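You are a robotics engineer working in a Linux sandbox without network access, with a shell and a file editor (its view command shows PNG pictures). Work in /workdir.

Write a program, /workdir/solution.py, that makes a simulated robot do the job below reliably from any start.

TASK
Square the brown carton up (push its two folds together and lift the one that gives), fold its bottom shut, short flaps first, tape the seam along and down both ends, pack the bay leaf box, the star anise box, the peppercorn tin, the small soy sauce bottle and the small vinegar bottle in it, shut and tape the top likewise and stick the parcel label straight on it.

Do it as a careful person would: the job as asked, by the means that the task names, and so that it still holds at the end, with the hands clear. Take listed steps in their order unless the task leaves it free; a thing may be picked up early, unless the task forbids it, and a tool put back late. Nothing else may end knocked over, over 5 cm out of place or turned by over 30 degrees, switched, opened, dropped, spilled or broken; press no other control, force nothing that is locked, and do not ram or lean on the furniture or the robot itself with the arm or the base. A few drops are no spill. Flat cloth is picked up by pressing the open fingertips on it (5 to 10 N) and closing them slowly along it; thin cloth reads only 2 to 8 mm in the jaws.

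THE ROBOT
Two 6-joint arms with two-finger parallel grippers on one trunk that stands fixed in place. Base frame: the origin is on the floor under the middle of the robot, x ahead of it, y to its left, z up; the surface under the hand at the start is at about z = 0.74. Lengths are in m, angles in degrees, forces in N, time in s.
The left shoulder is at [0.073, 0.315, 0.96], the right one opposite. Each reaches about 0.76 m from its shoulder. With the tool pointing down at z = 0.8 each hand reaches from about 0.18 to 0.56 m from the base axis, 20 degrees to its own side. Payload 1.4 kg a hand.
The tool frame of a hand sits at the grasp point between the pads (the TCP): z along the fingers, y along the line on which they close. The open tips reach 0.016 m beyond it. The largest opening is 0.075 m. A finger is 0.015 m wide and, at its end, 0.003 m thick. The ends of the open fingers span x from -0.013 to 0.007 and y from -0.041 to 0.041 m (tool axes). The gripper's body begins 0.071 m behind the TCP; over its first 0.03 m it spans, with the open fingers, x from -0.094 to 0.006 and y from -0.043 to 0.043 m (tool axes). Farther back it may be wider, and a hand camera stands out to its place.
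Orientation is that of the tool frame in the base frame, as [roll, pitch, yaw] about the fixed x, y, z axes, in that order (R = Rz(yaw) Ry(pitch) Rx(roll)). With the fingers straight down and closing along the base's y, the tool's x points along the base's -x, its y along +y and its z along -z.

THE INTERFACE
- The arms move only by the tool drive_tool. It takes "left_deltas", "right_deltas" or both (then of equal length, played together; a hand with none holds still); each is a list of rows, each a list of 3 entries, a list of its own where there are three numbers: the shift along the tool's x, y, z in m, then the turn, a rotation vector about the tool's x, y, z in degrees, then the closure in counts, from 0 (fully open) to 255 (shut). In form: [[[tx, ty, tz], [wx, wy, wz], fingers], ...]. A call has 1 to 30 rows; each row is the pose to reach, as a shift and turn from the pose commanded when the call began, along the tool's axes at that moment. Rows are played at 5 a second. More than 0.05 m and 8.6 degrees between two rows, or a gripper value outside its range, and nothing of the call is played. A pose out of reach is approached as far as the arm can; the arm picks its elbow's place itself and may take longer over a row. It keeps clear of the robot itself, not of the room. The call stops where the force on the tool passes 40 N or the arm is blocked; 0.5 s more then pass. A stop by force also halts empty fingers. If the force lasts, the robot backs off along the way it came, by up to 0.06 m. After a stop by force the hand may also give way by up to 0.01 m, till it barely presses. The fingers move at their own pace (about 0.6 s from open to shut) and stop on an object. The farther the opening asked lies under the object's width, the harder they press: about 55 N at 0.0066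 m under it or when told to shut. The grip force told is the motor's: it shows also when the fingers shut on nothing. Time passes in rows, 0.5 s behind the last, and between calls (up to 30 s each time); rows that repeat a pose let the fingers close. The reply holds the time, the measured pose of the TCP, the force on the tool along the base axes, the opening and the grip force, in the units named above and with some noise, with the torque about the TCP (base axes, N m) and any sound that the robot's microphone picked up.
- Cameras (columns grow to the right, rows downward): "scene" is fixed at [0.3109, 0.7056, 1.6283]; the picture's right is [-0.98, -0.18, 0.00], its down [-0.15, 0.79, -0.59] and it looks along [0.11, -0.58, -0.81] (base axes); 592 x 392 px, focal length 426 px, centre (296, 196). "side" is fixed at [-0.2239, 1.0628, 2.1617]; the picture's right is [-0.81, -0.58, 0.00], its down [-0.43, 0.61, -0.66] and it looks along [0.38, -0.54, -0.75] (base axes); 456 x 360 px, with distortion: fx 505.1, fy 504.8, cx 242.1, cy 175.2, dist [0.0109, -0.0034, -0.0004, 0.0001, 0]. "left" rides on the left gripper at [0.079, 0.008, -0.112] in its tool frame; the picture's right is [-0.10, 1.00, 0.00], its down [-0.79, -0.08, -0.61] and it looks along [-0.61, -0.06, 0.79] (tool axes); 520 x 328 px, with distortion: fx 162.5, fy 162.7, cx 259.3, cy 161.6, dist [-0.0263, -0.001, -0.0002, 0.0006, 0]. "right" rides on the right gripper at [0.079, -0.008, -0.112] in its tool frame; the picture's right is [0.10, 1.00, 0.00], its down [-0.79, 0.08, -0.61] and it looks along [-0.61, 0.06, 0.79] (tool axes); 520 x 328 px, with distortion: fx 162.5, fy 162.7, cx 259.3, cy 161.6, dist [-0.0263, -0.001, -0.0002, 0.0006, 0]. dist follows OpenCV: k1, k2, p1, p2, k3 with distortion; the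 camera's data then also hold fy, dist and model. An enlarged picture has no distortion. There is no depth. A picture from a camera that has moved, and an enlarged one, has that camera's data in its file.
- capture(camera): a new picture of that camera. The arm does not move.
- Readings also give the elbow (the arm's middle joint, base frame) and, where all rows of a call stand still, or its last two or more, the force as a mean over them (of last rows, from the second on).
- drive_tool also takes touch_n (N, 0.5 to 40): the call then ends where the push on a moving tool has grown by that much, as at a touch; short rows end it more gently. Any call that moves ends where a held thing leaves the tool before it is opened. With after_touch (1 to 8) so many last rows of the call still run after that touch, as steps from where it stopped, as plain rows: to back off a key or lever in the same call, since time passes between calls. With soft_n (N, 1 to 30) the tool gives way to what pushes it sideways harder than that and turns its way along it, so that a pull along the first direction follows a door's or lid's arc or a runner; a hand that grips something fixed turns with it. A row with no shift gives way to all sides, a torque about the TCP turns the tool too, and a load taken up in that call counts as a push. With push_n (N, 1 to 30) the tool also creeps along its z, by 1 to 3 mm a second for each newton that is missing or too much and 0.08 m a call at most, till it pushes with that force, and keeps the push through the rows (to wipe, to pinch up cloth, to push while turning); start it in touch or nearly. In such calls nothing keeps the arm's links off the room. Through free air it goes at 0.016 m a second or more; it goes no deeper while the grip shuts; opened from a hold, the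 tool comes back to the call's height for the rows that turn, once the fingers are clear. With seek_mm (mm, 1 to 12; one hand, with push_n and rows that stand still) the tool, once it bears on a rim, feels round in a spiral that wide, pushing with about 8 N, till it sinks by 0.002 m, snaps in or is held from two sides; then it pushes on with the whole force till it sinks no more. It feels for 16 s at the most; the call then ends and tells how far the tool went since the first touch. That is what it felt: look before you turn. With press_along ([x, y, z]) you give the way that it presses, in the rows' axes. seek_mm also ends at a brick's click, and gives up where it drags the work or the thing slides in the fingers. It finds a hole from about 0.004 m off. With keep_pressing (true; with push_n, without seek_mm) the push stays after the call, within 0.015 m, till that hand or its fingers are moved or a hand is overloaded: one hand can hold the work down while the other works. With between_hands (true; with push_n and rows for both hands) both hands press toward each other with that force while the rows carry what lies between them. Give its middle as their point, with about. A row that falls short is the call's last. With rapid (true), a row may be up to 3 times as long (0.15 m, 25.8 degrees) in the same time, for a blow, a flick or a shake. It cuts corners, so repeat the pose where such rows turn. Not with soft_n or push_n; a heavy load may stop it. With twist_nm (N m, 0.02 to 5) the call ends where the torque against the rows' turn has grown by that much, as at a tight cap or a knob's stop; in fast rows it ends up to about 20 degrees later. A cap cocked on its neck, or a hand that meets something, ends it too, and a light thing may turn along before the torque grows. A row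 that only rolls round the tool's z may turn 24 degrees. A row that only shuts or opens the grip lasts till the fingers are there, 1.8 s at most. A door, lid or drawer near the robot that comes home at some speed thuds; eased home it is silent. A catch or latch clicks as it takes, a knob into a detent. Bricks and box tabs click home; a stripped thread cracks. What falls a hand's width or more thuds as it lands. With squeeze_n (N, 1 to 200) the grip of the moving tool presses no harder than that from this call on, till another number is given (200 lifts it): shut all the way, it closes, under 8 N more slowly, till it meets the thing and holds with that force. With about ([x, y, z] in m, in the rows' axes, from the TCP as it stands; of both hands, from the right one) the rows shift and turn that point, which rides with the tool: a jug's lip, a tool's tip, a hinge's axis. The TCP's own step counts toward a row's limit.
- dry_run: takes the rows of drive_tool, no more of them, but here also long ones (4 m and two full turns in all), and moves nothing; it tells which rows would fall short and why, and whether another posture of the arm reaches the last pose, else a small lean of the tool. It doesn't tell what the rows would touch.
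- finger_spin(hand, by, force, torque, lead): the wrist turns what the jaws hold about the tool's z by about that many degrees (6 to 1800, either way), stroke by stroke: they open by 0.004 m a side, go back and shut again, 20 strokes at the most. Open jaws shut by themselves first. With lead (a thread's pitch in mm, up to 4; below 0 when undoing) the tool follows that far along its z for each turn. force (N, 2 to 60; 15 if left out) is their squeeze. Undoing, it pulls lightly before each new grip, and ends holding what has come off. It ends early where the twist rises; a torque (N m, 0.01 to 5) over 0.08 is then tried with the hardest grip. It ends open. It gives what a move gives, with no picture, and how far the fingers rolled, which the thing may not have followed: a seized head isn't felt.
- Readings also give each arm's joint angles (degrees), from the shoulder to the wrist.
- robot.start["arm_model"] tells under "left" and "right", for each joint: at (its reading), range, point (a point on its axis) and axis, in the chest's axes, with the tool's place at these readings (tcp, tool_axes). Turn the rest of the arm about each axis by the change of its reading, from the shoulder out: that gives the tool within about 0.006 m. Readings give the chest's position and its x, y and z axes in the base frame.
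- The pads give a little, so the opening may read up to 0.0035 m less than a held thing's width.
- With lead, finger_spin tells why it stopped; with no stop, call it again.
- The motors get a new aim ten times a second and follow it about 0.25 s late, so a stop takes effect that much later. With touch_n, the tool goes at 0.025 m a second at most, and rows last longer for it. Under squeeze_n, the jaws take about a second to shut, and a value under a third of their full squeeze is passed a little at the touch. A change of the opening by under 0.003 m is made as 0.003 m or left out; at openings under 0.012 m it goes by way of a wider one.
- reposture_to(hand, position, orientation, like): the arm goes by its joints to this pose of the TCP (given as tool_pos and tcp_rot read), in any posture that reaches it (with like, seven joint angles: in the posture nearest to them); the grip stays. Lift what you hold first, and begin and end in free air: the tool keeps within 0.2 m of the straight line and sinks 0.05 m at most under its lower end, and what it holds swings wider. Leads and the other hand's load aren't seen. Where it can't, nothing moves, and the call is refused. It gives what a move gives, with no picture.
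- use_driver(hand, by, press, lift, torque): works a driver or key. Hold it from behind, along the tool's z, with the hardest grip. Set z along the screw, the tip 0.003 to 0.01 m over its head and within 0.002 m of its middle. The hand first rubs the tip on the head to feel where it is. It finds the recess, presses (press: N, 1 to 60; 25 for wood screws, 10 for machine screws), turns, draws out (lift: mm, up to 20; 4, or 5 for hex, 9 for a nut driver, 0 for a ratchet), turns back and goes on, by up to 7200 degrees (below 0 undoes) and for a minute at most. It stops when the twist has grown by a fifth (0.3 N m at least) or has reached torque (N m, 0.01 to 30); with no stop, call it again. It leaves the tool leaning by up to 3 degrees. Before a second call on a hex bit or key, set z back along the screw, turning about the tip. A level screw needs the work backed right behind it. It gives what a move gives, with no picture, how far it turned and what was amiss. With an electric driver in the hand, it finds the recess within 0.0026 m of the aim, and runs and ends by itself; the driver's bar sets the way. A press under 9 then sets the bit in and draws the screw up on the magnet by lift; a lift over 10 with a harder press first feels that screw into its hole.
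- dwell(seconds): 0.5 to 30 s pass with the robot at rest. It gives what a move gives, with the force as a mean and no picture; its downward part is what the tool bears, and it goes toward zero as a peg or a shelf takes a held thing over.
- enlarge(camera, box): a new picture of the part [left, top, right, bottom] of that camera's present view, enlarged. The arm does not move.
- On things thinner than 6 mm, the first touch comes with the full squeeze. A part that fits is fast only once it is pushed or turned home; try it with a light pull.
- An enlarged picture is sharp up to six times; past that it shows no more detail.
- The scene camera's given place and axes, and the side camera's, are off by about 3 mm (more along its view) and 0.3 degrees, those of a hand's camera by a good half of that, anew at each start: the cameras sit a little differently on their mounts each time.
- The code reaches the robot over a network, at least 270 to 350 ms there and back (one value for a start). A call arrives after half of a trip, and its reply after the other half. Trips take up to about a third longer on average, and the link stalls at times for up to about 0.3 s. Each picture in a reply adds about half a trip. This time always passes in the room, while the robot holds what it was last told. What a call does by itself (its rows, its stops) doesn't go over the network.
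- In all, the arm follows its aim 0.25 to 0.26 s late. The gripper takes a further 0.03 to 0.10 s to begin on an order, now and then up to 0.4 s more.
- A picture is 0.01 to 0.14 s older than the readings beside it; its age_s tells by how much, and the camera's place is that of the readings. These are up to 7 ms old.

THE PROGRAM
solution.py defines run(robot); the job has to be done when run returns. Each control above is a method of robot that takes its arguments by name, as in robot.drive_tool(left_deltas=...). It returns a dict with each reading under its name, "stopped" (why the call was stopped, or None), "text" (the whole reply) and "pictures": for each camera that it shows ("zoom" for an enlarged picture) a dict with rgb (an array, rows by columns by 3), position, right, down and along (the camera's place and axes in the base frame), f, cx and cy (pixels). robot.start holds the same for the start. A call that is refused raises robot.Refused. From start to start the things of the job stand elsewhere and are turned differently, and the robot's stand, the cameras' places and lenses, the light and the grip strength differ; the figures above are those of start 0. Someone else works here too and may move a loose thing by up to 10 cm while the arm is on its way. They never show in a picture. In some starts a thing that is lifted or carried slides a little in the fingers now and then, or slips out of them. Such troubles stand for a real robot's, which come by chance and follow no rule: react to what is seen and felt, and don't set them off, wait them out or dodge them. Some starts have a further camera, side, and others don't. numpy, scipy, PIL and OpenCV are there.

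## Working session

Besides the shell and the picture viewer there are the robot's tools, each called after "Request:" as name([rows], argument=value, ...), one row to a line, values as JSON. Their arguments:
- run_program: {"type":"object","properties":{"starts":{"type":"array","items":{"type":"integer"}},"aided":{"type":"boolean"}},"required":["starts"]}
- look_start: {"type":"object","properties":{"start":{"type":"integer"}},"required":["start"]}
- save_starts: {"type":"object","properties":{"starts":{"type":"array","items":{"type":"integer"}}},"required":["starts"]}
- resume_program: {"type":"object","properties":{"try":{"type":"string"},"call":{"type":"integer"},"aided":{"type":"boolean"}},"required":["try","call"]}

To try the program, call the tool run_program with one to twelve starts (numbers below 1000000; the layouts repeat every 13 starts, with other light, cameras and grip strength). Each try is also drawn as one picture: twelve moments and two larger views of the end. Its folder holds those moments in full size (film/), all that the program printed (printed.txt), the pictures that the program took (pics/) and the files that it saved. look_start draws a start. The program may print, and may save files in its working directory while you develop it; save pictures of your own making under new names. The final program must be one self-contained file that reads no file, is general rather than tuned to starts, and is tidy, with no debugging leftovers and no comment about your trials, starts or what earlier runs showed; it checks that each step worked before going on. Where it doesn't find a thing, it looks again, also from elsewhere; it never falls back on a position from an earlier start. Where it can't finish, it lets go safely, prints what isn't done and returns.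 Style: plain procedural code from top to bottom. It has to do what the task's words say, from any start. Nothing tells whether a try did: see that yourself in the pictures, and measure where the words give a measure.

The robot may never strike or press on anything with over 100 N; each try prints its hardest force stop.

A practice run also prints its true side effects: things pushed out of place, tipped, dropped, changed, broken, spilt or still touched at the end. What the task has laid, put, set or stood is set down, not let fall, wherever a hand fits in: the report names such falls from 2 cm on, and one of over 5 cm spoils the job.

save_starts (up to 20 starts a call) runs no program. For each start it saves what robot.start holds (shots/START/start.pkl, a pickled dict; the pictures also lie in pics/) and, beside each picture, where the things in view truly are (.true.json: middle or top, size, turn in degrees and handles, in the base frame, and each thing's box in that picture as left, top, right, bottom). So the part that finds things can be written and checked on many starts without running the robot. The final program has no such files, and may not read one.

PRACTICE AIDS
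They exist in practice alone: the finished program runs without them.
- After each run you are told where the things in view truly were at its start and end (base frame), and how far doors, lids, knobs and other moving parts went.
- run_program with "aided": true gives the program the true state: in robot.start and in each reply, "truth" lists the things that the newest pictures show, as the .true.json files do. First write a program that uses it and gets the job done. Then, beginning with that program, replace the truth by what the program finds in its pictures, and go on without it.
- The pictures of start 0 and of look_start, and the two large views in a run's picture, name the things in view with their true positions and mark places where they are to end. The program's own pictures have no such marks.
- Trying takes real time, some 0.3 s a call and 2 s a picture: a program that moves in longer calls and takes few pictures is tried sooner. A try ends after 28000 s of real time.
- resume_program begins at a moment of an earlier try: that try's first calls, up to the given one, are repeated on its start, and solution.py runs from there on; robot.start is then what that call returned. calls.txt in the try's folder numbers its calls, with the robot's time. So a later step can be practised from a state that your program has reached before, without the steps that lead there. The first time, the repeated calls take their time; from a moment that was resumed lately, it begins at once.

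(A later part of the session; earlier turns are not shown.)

```bash
cd /workdir/runs; cut -c1-170 103_start52/log.txt | grep -v "^last\|^FAILED" | head -40; ls 103_start52; echo; awk '/^CHECK 6/{p=1} p' 103_start55/log.txt | cut -c1-170 | tail -32
```

```text
NO SIDE
flaws 3881 2902 [0.2 0. -0.5 4.1 2.6 -0.8] [0.1 0.1 -0.1 2.6 -1.5 -2.3] []
seen carton [0.411 0.046 0.74 ] -1 0.65 miss [-8 -1] -0
seen board [0.666 -0.04 0.745] -93 0.75 [0.5 0.49 0.35 0.32]
seen gun [0.46 -0.282 0.769] -3 0.84 miss [-9 5] 1 [0.74 0.62 0.62 0.54]
seen label [0.457 -0.46 0.815] -92 0.84 miss [-4 -1] 2 [0.65 0.64 0.53 0.44]
seen tray [0.587 0.388 0.752] 140 0.8 [0.61 0.54 0.33 0.3 ]
seen bay leaf box [0.666 0.414 0.76 ] 136 0.7 miss [-4 10] -3 [0.58 0.58 0.42 0.42]
seen star anise box [0.577 0.311 0.764] 138 0.55 miss [-8 5] -1 [0.54 0.54 0.46 0.36]
seen small soy sauce bottle [0.625 0.498 0.784] 0 0.7 miss [-8 8] -139 [0.52 0.51 0.51 0.5 ]
seen small vinegar bottle [0.556 0.418 0.784] 0 0.55 miss [-8 8] -139 [0.38 0.36 0.36 0.35]
seen peppercorn tin [0.489 0.337 0.772] 0 0.62 miss [-8 7] -139 [0.49 0.45 0.45 0.24]
CHECK 0 look at the table t=100.4 cpu=42 05:55 281MB
parking [0.322 -0.596] 20 score 1.0 aside 0.52
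carry grip 0 score 0.87
seen gun [0.466 -0.281 0.769] -4 0.73 miss [-3 6] 0 [0.71 0.48 0.46 0.45]
gun grip [1 0 0] [-0. 0.1 0.1] 0.0218
CHECK 1 lay the tape gun ready t=127.5 cpu=43 05:55 281MB
folds 0.0 -0.02 0.7
seen carton [0.415 0.034 0.74 ] -1 0.36 miss [-4 -13] 0
seen carton [0.415 0.034 0.74 ] -1 0.35 miss [-4 -13] 0
seen carton [0.616 0.032 0.74 ] -4 0.2 miss [197 -15] -3
folds 0.0 -0.02 0.7
seen carton [0.415 0.034 0.74 ] -1 0.34 miss [-4 -13] -0
seen carton [0.415 0.034 0.74 ] -1 0.31 miss [-4 -13] 0
seen carton [0.618 0.055 0.74 ] -3 0.29 miss [199 8] -2
calls.txt
ck0.pkl
ck1.pkl
film
film.png
log.txt
m0.jpg
pics
printed.txt
rec01.pkl
rec02.pkl
rec03.pkl
rec04.pkl
rec05.pkl
rec06.pkl
rec07.pkl
solution.py

took 0.0255 [3 1 3]
put [0 1 1] 0.0255
staging [280 400]
take small vinegar bottle score 0.87 tool [-0.042 0.115 -0.993]
seen small vinegar bottle [0.275 0.405 0.78 ] 0 0.71 miss [-1 1] -94 [0.6 0.6 0.15 0.14]
took 0.0255 [-1 1 -1]
carton [339 102] moved [0 1] 0 0.26/0.62/367 miss [2 -2] -0
put [0 0 -1] 0.0255
in small vinegar bottle [3 -1 1]
take small soy sauce bottle score 1.0 tool [0.77 0.28 -0.574]
seen small soy sauce bottle [0.562 0.736 0.784] 0 0.6 miss [-47 116] -118 [0.58 0.58 0.57 0.57]
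take small soy sauce bottle score 0.86 tool [0.628 0.526 -0.574]
seen small soy sauce bottle [0.619 0.623 0.78 ] 0 0.58 miss [10 3] -118 [0.39 0.37 0.3 0.3 ]
take small soy sauce bottle score 0.97 tool [0.709 0.409 -0.574]
seen small soy sauce bottle [0.615 0.624 0.784] 0 0.67 miss [6 4] -118 [0.56 0.33 0.32 0.31]
took 0.0253 [1 0 2]
said 1207.4 stopped in row 7 (left hand): the held thing left the tool; the commanded pose is now the measured one
FAILED the arm stopped in row 7 (left hand): the held thing left the tool; the commanded pose is now the measured one [' File "solution.py", line 2235, in pack_good', ' ~
last: ['left_joint angles: [-30.8, 47.5, 0.0, 67.7, 9.8, 88.8, 1.4]', 'right_joint angles: [-7.5, -22.4, 0.0, 118.3, 65.1, 88.0, -9.9]', "left joints allow a turn about t
carton [340 102] moved [0 0] 0 0.26/0.74/415 miss [2 -3] 1
take small soy sauce bottle score 1.0 tool [0.71 0.408 -0.574]
seen small soy sauce bottle [0.609 0.62 0.784] 0 0.67 miss [6 4] -114 [0.36 0.22 0.18 0.16]
take small soy sauce bottle score 1.0 tool [0.77 0.28 -0.574]
seen small soy sauce bottle [0.564 0.737 0.784] 0 0.61 miss [-39 121] -114 [0.48 0.36 0.34 0.32]
take small soy sauce bottle score 0.84 tool [0.628 0.526 -0.574]
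seen small soy sauce bottle [0.614 0.619 0.78 ] 0 0.58 miss [11 3] -114 [0.51 0.33 0.09 0.09]
take small soy sauce bottle score 1.0 tool [0.709 0.41 -0.574]
seen small soy sauce bottle [0.611 0.62 0.784] 0 0.67 miss [8 4] -114 [0.42 0.41 0.07 0.07]
took 0.0253 [1 1 1]
said 1254.3 stopped in row 6 (left hand): the held thing left the tool; the commanded pose is now the measured one
FAILED the arm stopped in row 6 (left hand): the held thing left the tool; the commanded pose is now the measured one [' File "solution.py", line 2235, in pack_good', ' ~
last: ['left_joint angles: [-30.7, 46.1, 0.0, 70.5, 8.5, 89.0, 1.6]', 'right_joint angles: [-7.5, -22.4, 0.0, 118.3, 65.1, 88.0, -10.0]', "left joints allow a turn about 
```

```bash
cd /workdir; ls; wc -l new/*.py
```

```text
__pycache__
dev
exp
last.sh
mk.py
new
new_bak102
old
pics
runs
shots
solution.py
src
start0
sum.sh
tmp
x
   121 new/a_base.py
   179 new/b_arm.py
   225 new/c_move.py
   220 new/d_see.py
   238 new/e_things.py
    64 new/f_shapes.py
   137 new/g_room.py
   122 new/g_sight.py
    86 new/h_gun.py
   242 new/i_open.py
   191 new/j_flaps.py
   139 new/k_tape.py
   144 new/l_turn.py
   165 new/m_pack.py
   154 new/n_label.py
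    76 new/z_run.py
  2503 total
```

```bash
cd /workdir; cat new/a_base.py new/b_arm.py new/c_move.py
```

```text
"""Squares up a carton, tapes its bottom, packs five goods in it, tapes its top and labels it."""
import contextlib
import itertools
import math
import re

import cv2
import numpy as np
from scipy.spatial.transform import Rotation as Rot

HANDS = ("left", "right")
SIDE = {"left": 1, "right": -1}
OTHER = {"left": "right", "right": "left"}
X, Y, UP = np.eye(3)
NONE = np.zeros(3)
TABLE = 0.74
S = {}


class Trouble(Exception):
    """A step that did not work."""


class FellShort(Trouble):
    """A move that the robot did not take to its end."""


# ---------------------------------------------------------------- poses

def unit(v):
    v = np.asarray(v, float)
    return v / np.linalg.norm(v, axis=-1, keepdims=True)


def sin(degrees):
    return np.sin(np.radians(degrees))


def cos(degrees):
    return np.cos(np.radians(degrees))


def wrap(degrees, period=360):
    return (degrees + period / 2) % period - period / 2


def rot(axis, degrees):
    """The turn about a unit axis, for one angle or for many."""
    K = np.array([[0, -axis[2], axis[1]], [axis[2], 0, -axis[0]], [-axis[1], axis[0], 0]])
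    a = np.radians(degrees)[..., None, None]
    return np.eye(3) + np.sin(a) * K + (1 - np.cos(a)) * (K @ K)


def pose(p=NONE, R=np.eye(3)):
    p = np.asarray(p, float)
    T = np.zeros(np.broadcast_shapes(p.shape[:-1], R.shape[:-2]) + (4, 4))
    T[..., :3, :3], T[..., :3, 3], T[..., 3, 3] = R, p, 1
    return T


def inv(T):
    return pose(-T[:3, :3].T @ T[:3, 3], T[:3, :3].T)


def apply(T, p):
    return np.asarray(p, float) @ T[:3, :3].T + T[:3, 3]


def moved(T, shift):
    return pose(T[..., :3, 3] + shift, T[..., :3, :3])


def backed(T, distance):
    return T @ pose([0, 0, -distance])


def rotvec(R):
    return np.degrees(Rot.from_matrix(R).as_rotvec())


def nudge(six):
    """The pose of a small shift (m) and turn (radians)."""
    return pose(six[:3], Rot.from_rotvec(six[3:]).as_matrix())


def aim(along, closing):
    """Tool axes for fingers that point along one direction and close along another."""
    z = unit(along)
    y = unit(np.asarray(closing, float) - z * np.dot(closing, z))
    return np.column_stack([np.cross(y, z), y, z])


def leaning(heading, tilt, roll=0.0):
    """Tool axes for fingers that lean from straight down toward a heading; with no roll they close across it."""
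    return rot(UP, heading) @ rot(Y, -tilt) @ np.diag([-1.0, 1, -1]) @ rot(UP, roll)


def placed(x, y, z, yaw):
    return pose([x, y, z], rot(UP, yaw))


def yaw_of(T):
    return math.degrees(math.atan2(T[1, 0], T[0, 0]))


def blend(A, B, s):
    w = Rot.from_matrix(A[:3, :3].T @ B[:3, :3]).as_rotvec()
    return pose(A[:3, 3] + s * (B[:3, 3] - A[:3, 3]), A[:3, :3] @ Rot.from_rotvec(w * s).as_matrix())


def apart(A, B):
    """The distance and the angle between two poses."""
    return np.linalg.norm(B[:3, 3] - A[:3, 3]), np.linalg.norm(rotvec(A[:3, :3].T @ B[:3, :3]))


def line(A, B, step=0.03, turn=7.0):
    distance, angle = apart(A, B)
    n = max(1, math.ceil(distance / step), math.ceil(angle / turn))
    return [blend(A, B, (i + 1) / n) for i in range(n)]


# ---------------------------------------------------------------- the arms and the room they need

JOINTS = [0, 1, 3, 4, 5, 6]
STIFFNESS = np.array([80.0, 80, 80, 10, 10, 10])
TIP = np.array([-0.003, 0.0, 0.016])
WRIST = np.array([-0.044, 0.0, -0.1663])
UPPER, FORE, KNEE, NECK = 0.264, 0.245, 0.06, 0.0741
READ, ARM = {}, {}


def load_arms(start):
    """READ holds the arms as their motors tell them, ARM as they truly are once they have been measured."""
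    chest = pose(start["chest position"], np.array(start["chest axes"], float).T)
    for hand in HANDS:
        model = start["arm_model"][hand]
        low, high = np.array(model["range"], float)[JOINTS].T
        READ[hand] = dict(
            side=SIDE[hand], at=np.array(model["at"], float)[JOINTS], low=low, high=high, off=np.zeros(6), seat=pose(),
            point=apply(chest, np.array(model["point"])[JOINTS]), axis=unit(np.array(model["axis"])[JOINTS]) @ chest[:3, :3].T,
            tool=chest @ pose(model["tcp"], Rot.from_matrix(np.array(model["tool_axes"], float).T).as_matrix()))
        ARM[hand] = dict(READ[hand], mount=pose())


def forward(arm, q):
    """Tool poses, joint points and joint axes for one set of joint angles or for many."""
    turns = np.asarray(q, float) + arm["off"] - arm["at"]
    T, points, axes = arm["seat"] + np.zeros(turns.shape[:-1] + (4, 4)), [], []
    for j, (point, axis) in enumerate(zip(arm["point"], arm["axis"])):
        points.append(T[..., :3, :3] @ point + T[..., :3, 3])
        axes.append(T[..., :3, :3] @ axis)
        R = rot(axis, turns[..., j])
        T = T @ pose(point - R @ point, R)
    return T @ arm["tool"], np.stack(points, -2), np.stack(axes, -2)


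def postures(arm, T):
    """Joint angles, their distance from the joints' ends and balls that fill the links, for many tool poses."""
    T = inv(arm["seat"]) @ T
    R, foot = T[:, :3, :3], np.r_[arm["point"][0, :2], arm["point"][1, 2]]
    wrist = T[:, :3, 3] + R @ WRIST
    h = np.arctan2(wrist[:, 1] - foot[1], wrist[:, 0] - foot[0])
    out, across = np.column_stack([np.cos(h), np.sin(h), 0 * h]), np.column_stack([-np.sin(h), np.cos(h), 0 * h])
    yaw = np.arcsin(np.clip((R[:, :, 2] * across).sum(1), -1, 1))
    pitch = np.arctan2(-R[:, 2, 2], (R[:, :, 2] * out).sum(1))

    def slope(angle):
        return out * np.sin(angle)[:, None] + UP * np.cos(angle)[:, None]

    top, shoulder = slope(pitch), foot + 0.02 * out
    roll = np.arctan2((R[:, :, 1] * top).sum(1), -(R[:, :, 0] * top).sum(1))
    joint4 = wrist - NECK * slope(pitch + math.pi / 2)
    r, z, fore = ((joint4 - shoulder) * out).sum(1), joint4[:, 2] - foot[2], math.hypot(FORE, KNEE)
    bend = np.arccos(np.clip((r ** 2 + z ** 2 - UPPER ** 2 - fore ** 2) / (2 * UPPER * fore), -1, 1))
    lean = np.arctan2(r, z) - np.arctan2(fore * np.sin(bend), UPPER + fore * np.cos(bend))
    third, side = bend + math.atan2(KNEE, FORE), arm["side"]
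    q = np.degrees(np.column_stack([-side * h, lean, third, pitch - lean - third + math.pi / 2, math.pi / 2 + side * yaw, -side * roll])) - arm["off"]
    room = np.minimum(np.minimum(q - arm["low"], arm["high"] - q).min(1), q[:, 2] - 30)
    elbow = shoulder + UPPER * slope(lean)
    knee = elbow + KNEE * slope(lean + third - math.pi / 2)
    links = [wrist + 0.045 * top, wrist + 0.065 * top, joint4 + 0.012 * across, joint4 - 0.012 * across, (joint4 + wrist) / 2 + 0.02 * top, elbow]
    links += [joint4 + s * (knee - joint4) for s in np.linspace(0.15, 1, 6)] + [elbow + s * (shoulder - elbow) for s in (0.22, 0.44)]
    return q, room, apply(arm["seat"], np.stack(links, 1))


LINK_RADII = np.array([0.036, 0.036, 0.04, 0.04, 0.033, 0.055] + [0.037] * 6 + [0.048] * 2)
LINK_BERTHS = LINK_RADII + np.array([0.005] * 5 + [0.03] + [0.005] * 4 + [0.01, 0.025, 0.015, 0.005])  # what the robot keeps between its arms


def inverse(arm, T):
    return postures(arm, T[None])[0][0]


def beads(a, b, radius, end_radius=None, n=None):
    """A row of balls (x, y, z, radius) from one point to another."""
    n = n or max(2, math.ceil(np.linalg.norm(np.subtract(b, a)) / max(radius, 0.012)) + 1)
    return np.column_stack([np.linspace(a, b, n), np.linspace(radius, end_radius or radius, n)])


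def hand_balls(opening):
    """Balls that fill the gripper and its camera, in the tool frame."""
    parts = []
    for side in (-1, 1):
        y = side * opening / 2
        parts.append(beads([0.003, y + side * 0.002, 0.014], [-0.005, y + side * 0.013, -0.062], 0.002, 0.012, 7))
        parts.append(beads([-0.009, y + side * 0.002, 0.014], [-0.076, y + side * 0.013, -0.062], 0.002, 0.012, 8))
        parts.append(beads([-0.016, y + side * 0.007, -0.02], [-0.04, y + side * 0.013, -0.062], 0.007, 0.012, 3))
    parts += [beads([x, -0.031, -0.086], [x, 0.031, -0.086], 0.016, n=4) for x in (-0.008, -0.044, -0.080)]
    parts += [beads([-0.044, 0, -0.115], [-0.044, 0, -0.17], 0.033), beads([0.0, 0, -0.125], [0.06, 0, -0.12], 0.008, n=5), [[0.085, 0, -0.119, 0.021]]]
    return np.vstack(parts)


def carried(T, balls):
    return np.column_stack([apply(T, balls[:, :3]), balls[:, 3:]])


def outline(hand, T):
    """A few big balls round a hand and its arm, for the other hand to keep off."""
    own = np.array([[-0.006, 0, -0.002, 0.018], [-0.02, 0, -0.035, 0.032], [-0.044, 0, -0.08, 0.06], [-0.044, 0, -0.14, 0.038],
                    [0.03, 0, -0.122, 0.02], [0.085, 0, -0.119, 0.022]])
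    links = postures(ARM[hand], T[None])[2][0]
    return np.vstack([carried(T, own), np.column_stack([links, LINK_BERTHS]), beads(ARM[hand]["point"][0], (links[-1] + ARM[hand]["point"][0]) / 2, 0.052, n=2)])


def block(T, low, high):
    """A box between two corners in frame T, as the inverse of its middle's pose and its half sizes."""
    low, high = np.asarray(low, float), np.asarray(high, float)
    return inv(T @ pose((low + high) / 2)).astype(np.float32), (np.abs(high - low) / 2).astype(np.float32)


TRUNK = [block(pose(), [-0.15, -0.45, 0.8], [0.163, 0.45, 0.915]), block(pose(), [-0.12, -0.05, 0.9], [-0.012, 0.05, 1.8])]


def gaps(points, blocks):
    """Distances from points to the nearest block, below zero inside it."""
    flat = points.reshape(-1, 3).T.astype(np.float32)
    least = np.ones(flat.shape[1], np.float32)
    for back, half in blocks:
        d = np.abs(back[:3, :3] @ flat + back[:3, 3:]) - half[:, None]
        least = np.minimum(least, np.sqrt((np.maximum(d, 0) ** 2).sum(0)) + np.minimum(d.max(0), 0))
    return least.reshape(points.shape[:-1])


def ease(hand, T, blocks, balls=(), opening=0.0, load=None, spare=0.02, touch=0.022):
    """How freely an arm takes each of many tool poses: 1 with room to spare, 0 at a joint's end or a touch.

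    The fingertips may come as near as they like, by the measure of touch; load holds balls for what is in the hand."""
    q, room, links = postures(ARM[hand], T)
    score = np.minimum(np.minimum(room / 14, 0.55 + room / 90), 1)
    fit = np.flatnonzero(score > -0.5)
    own = hand_balls(opening)
    radii = own[:, 3] - np.clip(touch - 0.25 * np.hypot(own[:, 0] - TIP[0], own[:, 2] - TIP[2]), 0, 1)
    if load is not None:
        own, radii = np.vstack([own, load]), np.r_[radii, load[:, 3]]
    middles = np.concatenate([T[fit, None, :3, 3] + own[:, :3] @ T[fit, :3, :3].transpose(0, 2, 1), links[fit]], 1)
    clear = (gaps(middles, list(blocks) + TRUNK) - np.r_[radii, LINK_RADII]).min(1)
    for ball in balls:
        clear = np.minimum(clear, (np.linalg.norm(middles - ball[:3], axis=2) - np.r_[own[:, 3] + 0.005, LINK_BERTHS]).min(1) - ball[3])
    score[fit] = np.minimum(score[fit], clear / spare)
    return score


def passage(hand, A, B, blocks, balls, opening, load):
    """Tool poses from A to B along a curve of joint angles that keeps clear of everything, and the least room on the way."""
    arm = ARM[hand]
    qa, qb = inverse(arm, A), inverse(arm, B)

    def curves(bends, n):
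        s = np.linspace(0, 1, n)[None, :, None]
        return qa + s * (qb - qa) + sum(np.sin((k + 1) * math.pi * s) * bends[:, None, k] for k in range(3))

    def judge(bends, n):
        q = curves(bends, n)
        T = forward(arm, q)[0]
        score = ease(hand, T.reshape(-1, 4, 4), blocks, balls, opening, load, 0.04, 0.0).reshape(len(bends), n)
        P = T[..., :3, 3]
        want = np.minimum(1, np.minimum(*[np.maximum(score[:, [i]], 0) + np.linalg.norm(P - P[:, [i]], axis=2) / 0.07 for i in (0, -1)]))
        lack = np.maximum(want - score, 0)
        steps = np.linalg.norm(np.diff(P, axis=1), axis=2) + np.linalg.norm(np.diff(q, axis=1), axis=2) / 500
        return 72 * (lack ** 2).mean(1) + 3 * lack.max(1) + n * (steps ** 2).sum(1), lack.max(1), score[:, 1:-1].min(1)

    dice, best = np.random.default_rng(0), np.zeros((3, 6))
    cost, lack, room = (v[0] for v in judge(best[None], 96))
    for turn in range(24):
        if lack < min(0.05 * (turn + 1), 0.45):
            break
        spread = np.outer([1, 0.4, 0.15], [14, 18, 22, 25, 20, 20]) * 0.75 ** (turn % 8)
        bends = best + spread * dice.normal(size=(48, 3, 6)) * dice.uniform(0.2, 1.3, (48, 1, 1))
        bends = bends[np.argsort(judge(bends, 24)[0])[:4]]
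        costs, lacks, rooms = judge(bends, 96)
        k = costs.argmin()
        if costs[k] < cost:
            best, cost, lack, room = bends[k], costs[k], lacks[k], rooms[k]
    T = forward(arm, curves(best[None], 200)[0])[0]
    turns = Rot.from_matrix(T[1:, :3, :3] @ T[:-1, :3, :3].transpose(0, 2, 1)).magnitude()
    way = np.r_[0, np.cumsum(np.maximum(np.linalg.norm(np.diff(T[:, :3, 3], axis=0), axis=1) / 0.035, turns / 0.125))]
    s = np.linspace(0, 1, math.ceil(way[-1]) + 3)[1:-1]
    return list(T[np.searchsorted(way, way[-1] * (s - 0.06 * np.sin(2 * math.pi * s)))]) + [B], room


# ---------------------------------------------------------------- moving

WIDE = 0.075
MOST_LAG = (0.1, 18.0)  # a tool that stays farther behind its command counts as blocked


def begin(robot):
    load_arms(robot.start)
    S.update(robot=robot, reply=robot.start, things={}, opening=dict.fromkeys(HANDS, WIDE), trim=dict.fromkeys(HANDS, NONE))
    S.update(held=dict.fromkeys(HANDS), load=dict.fromkeys(HANDS), adrift={}, dropped=set(), other_ways=[])
    S.update(sent={hand: read_pose(hand) for hand in HANDS}, told={hand: read_pose(hand) for hand in HANDS})


def read_pose(hand):
    reply = S["reply"]
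    return pose(reply[hand + "_tool_pos"], Rot.from_euler("xyz", reply[hand + "_tcp_rot"], degrees=True).as_matrix())


def truly(hand, T):
    return forward(ARM[hand], inverse(READ[hand], T))[0]


def as_read(hand, T):
    """The pose to ask for so that the tool, with the weight it bears, truly comes to T; kept within the joints' ends."""
    arm, held = READ[hand], S["held"][hand]
    if held and held["name"] == "gun":
        T = pushing(hand, T, GUN_WEIGHT * UP, np.cross(T[:3, :3] @ apply(inv(held["grip"]), GUN_MIDDLE), GUN_WEIGHT * UP))
    q = inverse(ARM[hand], T)
    return forward(arm, np.clip(q, np.maximum(arm["low"] + 1.5, [-999, -999, 19, -999, -999, -999]), arm["high"] - 1.5))[0]


def here(hand):
    return truly(hand, read_pose(hand))


def told(hand):
    return S["told"][hand]


def tip_of(hand):
    return apply(here(hand), TIP)


def width(hand):
    return S["reply"][hand + "_grip_width"]


def tip_at(place, R, point=TIP):
    return pose(place - R @ point, R)


def hold(hand, name, grip, balls):
    """Notes that a hand has taken a thing from its place; the grip and the balls that fill the thing are in its own frame."""
    S["held"][hand], S["load"][hand] = dict(name=name, grip=grip, place=S["things"].pop(name), width=width(hand)), carried(inv(grip), balls)


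def empty(hand):
    S["held"][hand] = S["load"][hand] = None


def start_afresh(hands):
    for hand in hands:
        S["sent"][hand], S["told"][hand], S["adrift"][hand] = read_pose(hand), here(hand), 0


def anchor(hand):
    """After a stop or a row that fell short the robot's command is not quite the one noted here; a move by the joints makes them one."""
    T = S["sent"][hand]
    del S["adrift"][hand]
    with contextlib.suppress(S["robot"].Refused):
        S["reply"] = S["robot"].reposture_to(hand=hand, position=T[:3, 3].tolist(), orientation=Rot.from_matrix(T[:3, :3]).as_euler("xyz", degrees=True).tolist(),
                                             like=list(S["reply"][hand + "_joint angles"]))


def note_shortfalls(paths):
    """Adds up by how much the hands' commands have stayed behind the ends of these paths; returns the hands for which that is too much."""
    for hand, rows, by in re.findall(r"(left|right) hand out of reach.*?: row ([\d, ]+).*short by ([\d.]+) m", S["reply"]["text"]):
        rows = [int(row) for row in re.findall(r"\d+", rows)]
        if hand in paths and rows[-1] >= len(paths[hand]):
            S["adrift"][hand] = S["adrift"].get(hand, 0) + float(by) + apart(paths[hand][min(rows[0], len(paths[hand])) - 1], paths[hand][-1])[0]
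    return [hand for hand in paths if S["adrift"].get(hand, 0) > 0.02]


def play(paths, **options):
    """Plays lists of tool poses, one list for each hand that moves; a stop on the way is trouble."""
    fine = {hand: [S["sent"][hand]] for hand in paths}
    for i in range(max(len(path) for path in paths.values())):
        legs = {hand: (fine[hand][-1], as_read(hand, path[min(i, len(path) - 1)])) for hand, path in paths.items()}
        n = max(len(line(A, B, 0.045, 8.0)) for A, B in legs.values())
        for hand, (A, B) in legs.items():
            fine[hand] += [blend(A, B, (k + 1) / n) for k in range(n)]
    for first in range(1, len(fine[hand]), 30):
        rows = {}
        for hand, path in fine.items():
            closure = round(255 * (1 - S["opening"][hand] / WIDE))
            deltas = [inv(path[first - 1]) @ T for T in path[first:first + 30]]
            rows[hand + "_deltas"] = [[D[:3, 3].tolist(), rotvec(D[:3, :3]).tolist(), closure] for D in deltas]
            S["sent"][hand] = path[first:first + 30][-1]
        S["reply"] = S["robot"].drive_tool(**rows, **options)
        after_call(paths)  #dbg
        if S["reply"]["stopped"]:
            start_afresh(HANDS)
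            raise Trouble(f"the arm {S['reply']['stopped']}")
        short = note_shortfalls({hand: path[first:first + 30] for hand, path in fine.items()})
        if short:
            S["told"].update({hand: truly(hand, S["sent"][hand]) for hand in paths})
            start_afresh(short)
            raise FellShort("a pose was out of reach")
    S["told"].update({hand: path[-1] for hand, path in paths.items()})


def route(hand, goals, step=0.03, turn=7.0):
    return [T for A, B in zip([told(hand)] + list(goals), goals) for T in line(A, B, step, turn)]


def go(hand, *goals, step=0.03, turn=7.0):
    play({hand: route(hand, goals, step, turn)})


def together(goals, step=0.025, turn=7.0):
    play({hand: route(hand, way, step, turn) for hand, way in goals.items()})


def settle(hand, T, tries=2):
    """Makes up for the joints' friction until the tool rests at T."""
    for _ in range(tries):
        now, C = here(hand), told(hand)
        if np.linalg.norm(apply(T, TIP) - apply(now, TIP)) < 0.002:
            break
        go(hand, moved(C, apply(T, TIP) - apply(now, TIP)))


def jaws(hand, opening, **options):
    S["opening"][hand] = opening
    play({hand: [told(hand)] * 2}, **options)


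def wait(seconds):
    S["reply"] = S["robot"].dwell(seconds=seconds)


def other_arm(hand):
    """Balls round the other arm and what it holds."""
    other = OTHER[hand]
    balls = outline(other, here(other))
    return balls if S["load"][other] is None else np.vstack([balls, carried(here(other), S["load"][other])])


def way_out(hand, T, blocks):
    """Of some straight ways that lead a hand from T out of the work, the one with the most room."""
    ways = [line(T, moved(backed(T, back), up * UP + aside), 0.012) for back, up in ((0.07, 0), (0.05, 0.05), (0, 0.09))
            for aside in (NONE, 0.03 * X, -0.03 * X, 0.03 * Y, -0.03 * Y)]
    scores = [ease(hand, np.array(way), blocks, other_arm(hand), width(hand), S["load"][hand], 0.04, 0.0) for way in ways]
    return ways[np.argmax([score.mean() + score.min() for score in scores])]


def way_to(hand, T, blocks, opening=None):
    """A clear path for a hand; where the work is too near for one curve, it begins or ends with a straight stretch."""
    opening = S["opening"][hand] if opening is None else opening
    if hand in S["adrift"]:
        anchor(hand)
    ways = []
    for leave, arrive in ((0, 0), (1, 0), (0, 1), (1, 1)):
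        head = [told(hand)] + (way_out(hand, told(hand), blocks)[1::2] if leave else [])
        tail = (way_out(hand, T, blocks)[1::2][::-1] if arrive else []) + [T]
        path, room = passage(hand, head[-1], tail[0], blocks, other_arm(hand), max(opening, width(hand)), S["load"][hand])
        for way in (head[1:], tail[:-1]):
            room = min([room, *ease(hand, np.array(way), blocks, other_arm(hand), width(hand), S["load"][hand], 0.04, 0.0)]) if way else room
        ways.append((room, head[1:] + path + tail[1:]))
        if room > 0.25:
            break
    room, path = max(ways, key=lambda way: way[0])
    if room < 0.2: log("  travel", hand, "room", round(room, 2), len(ways))  #dbg
    S["opening"][hand], S["trim"][hand] = opening, NONE
    return path


def travel(hand, T, blocks, opening=None):
    """Takes a hand to T along a clear path; where the robot cuts that short, it plans anew from there."""
    for tries_left in (2, 1, 0):
        try:
            return play({hand: way_to(hand, T, blocks, opening)})
        except FellShort:
            log("  fell short", hand, mm(apart(here(hand), T)[0]))  #dbg
            if not tries_left:
                raise


def pushing(hand, T, force=NONE, moment=NONE):
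    """The pose to ask for so that the soft joints hold the tool at T while it gives this force and moment."""
    q = inverse(ARM[hand], T)
    _, points, axes = forward(ARM[hand], q)
    torque = np.cross(axes, T[:3, 3] - points) @ force + axes @ moment
    return forward(ARM[hand], q + np.degrees(torque / STIFFNESS))[0]


def effort(T, force=NONE, moment=NONE, free=NONE, point=TIP):
    """What a hand is to do: be at T and push; along free, the work decides where its point comes to rest."""
    return T, force, moment, free, point


def servo(efforts, step=0.008):
    """One step of pushing, for one hand or both; learns from where they come to rest and returns by how much they miss."""
    goals, misses = {}, {}
    for hand, (T, force, moment, _, _) in efforts.items():
        goal = moved(pushing(hand, T, force, moment), S["trim"][hand])
        near = blend(T, here(hand), min(1, 0.015 / (apart(T, here(hand))[0] + 1e-6)))
        goals[hand] = [blend(near, goal, 1 / max(1, *np.divide(apart(near, goal), MOST_LAG)))]
    together(goals, step, 5.0)
    for hand, (T, _, _, free, point) in efforts.items():
        misses[hand] = miss = apply(here(hand), point) - apply(T, point)
        S["trim"][hand] = np.clip(S["trim"][hand] - 0.7 * (miss - free * (miss @ free)), -0.035, 0.035)
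    return misses


def rest_pose(hand):
    return pose([0.27, SIDE[hand] * 0.33, 1.0], leaning(0, 22))


def rest(*hands):
    for hand in hands:
        if apart(told(hand), rest_pose(hand))[0] > 0.01:
            travel(hand, rest_pose(hand), room())
```

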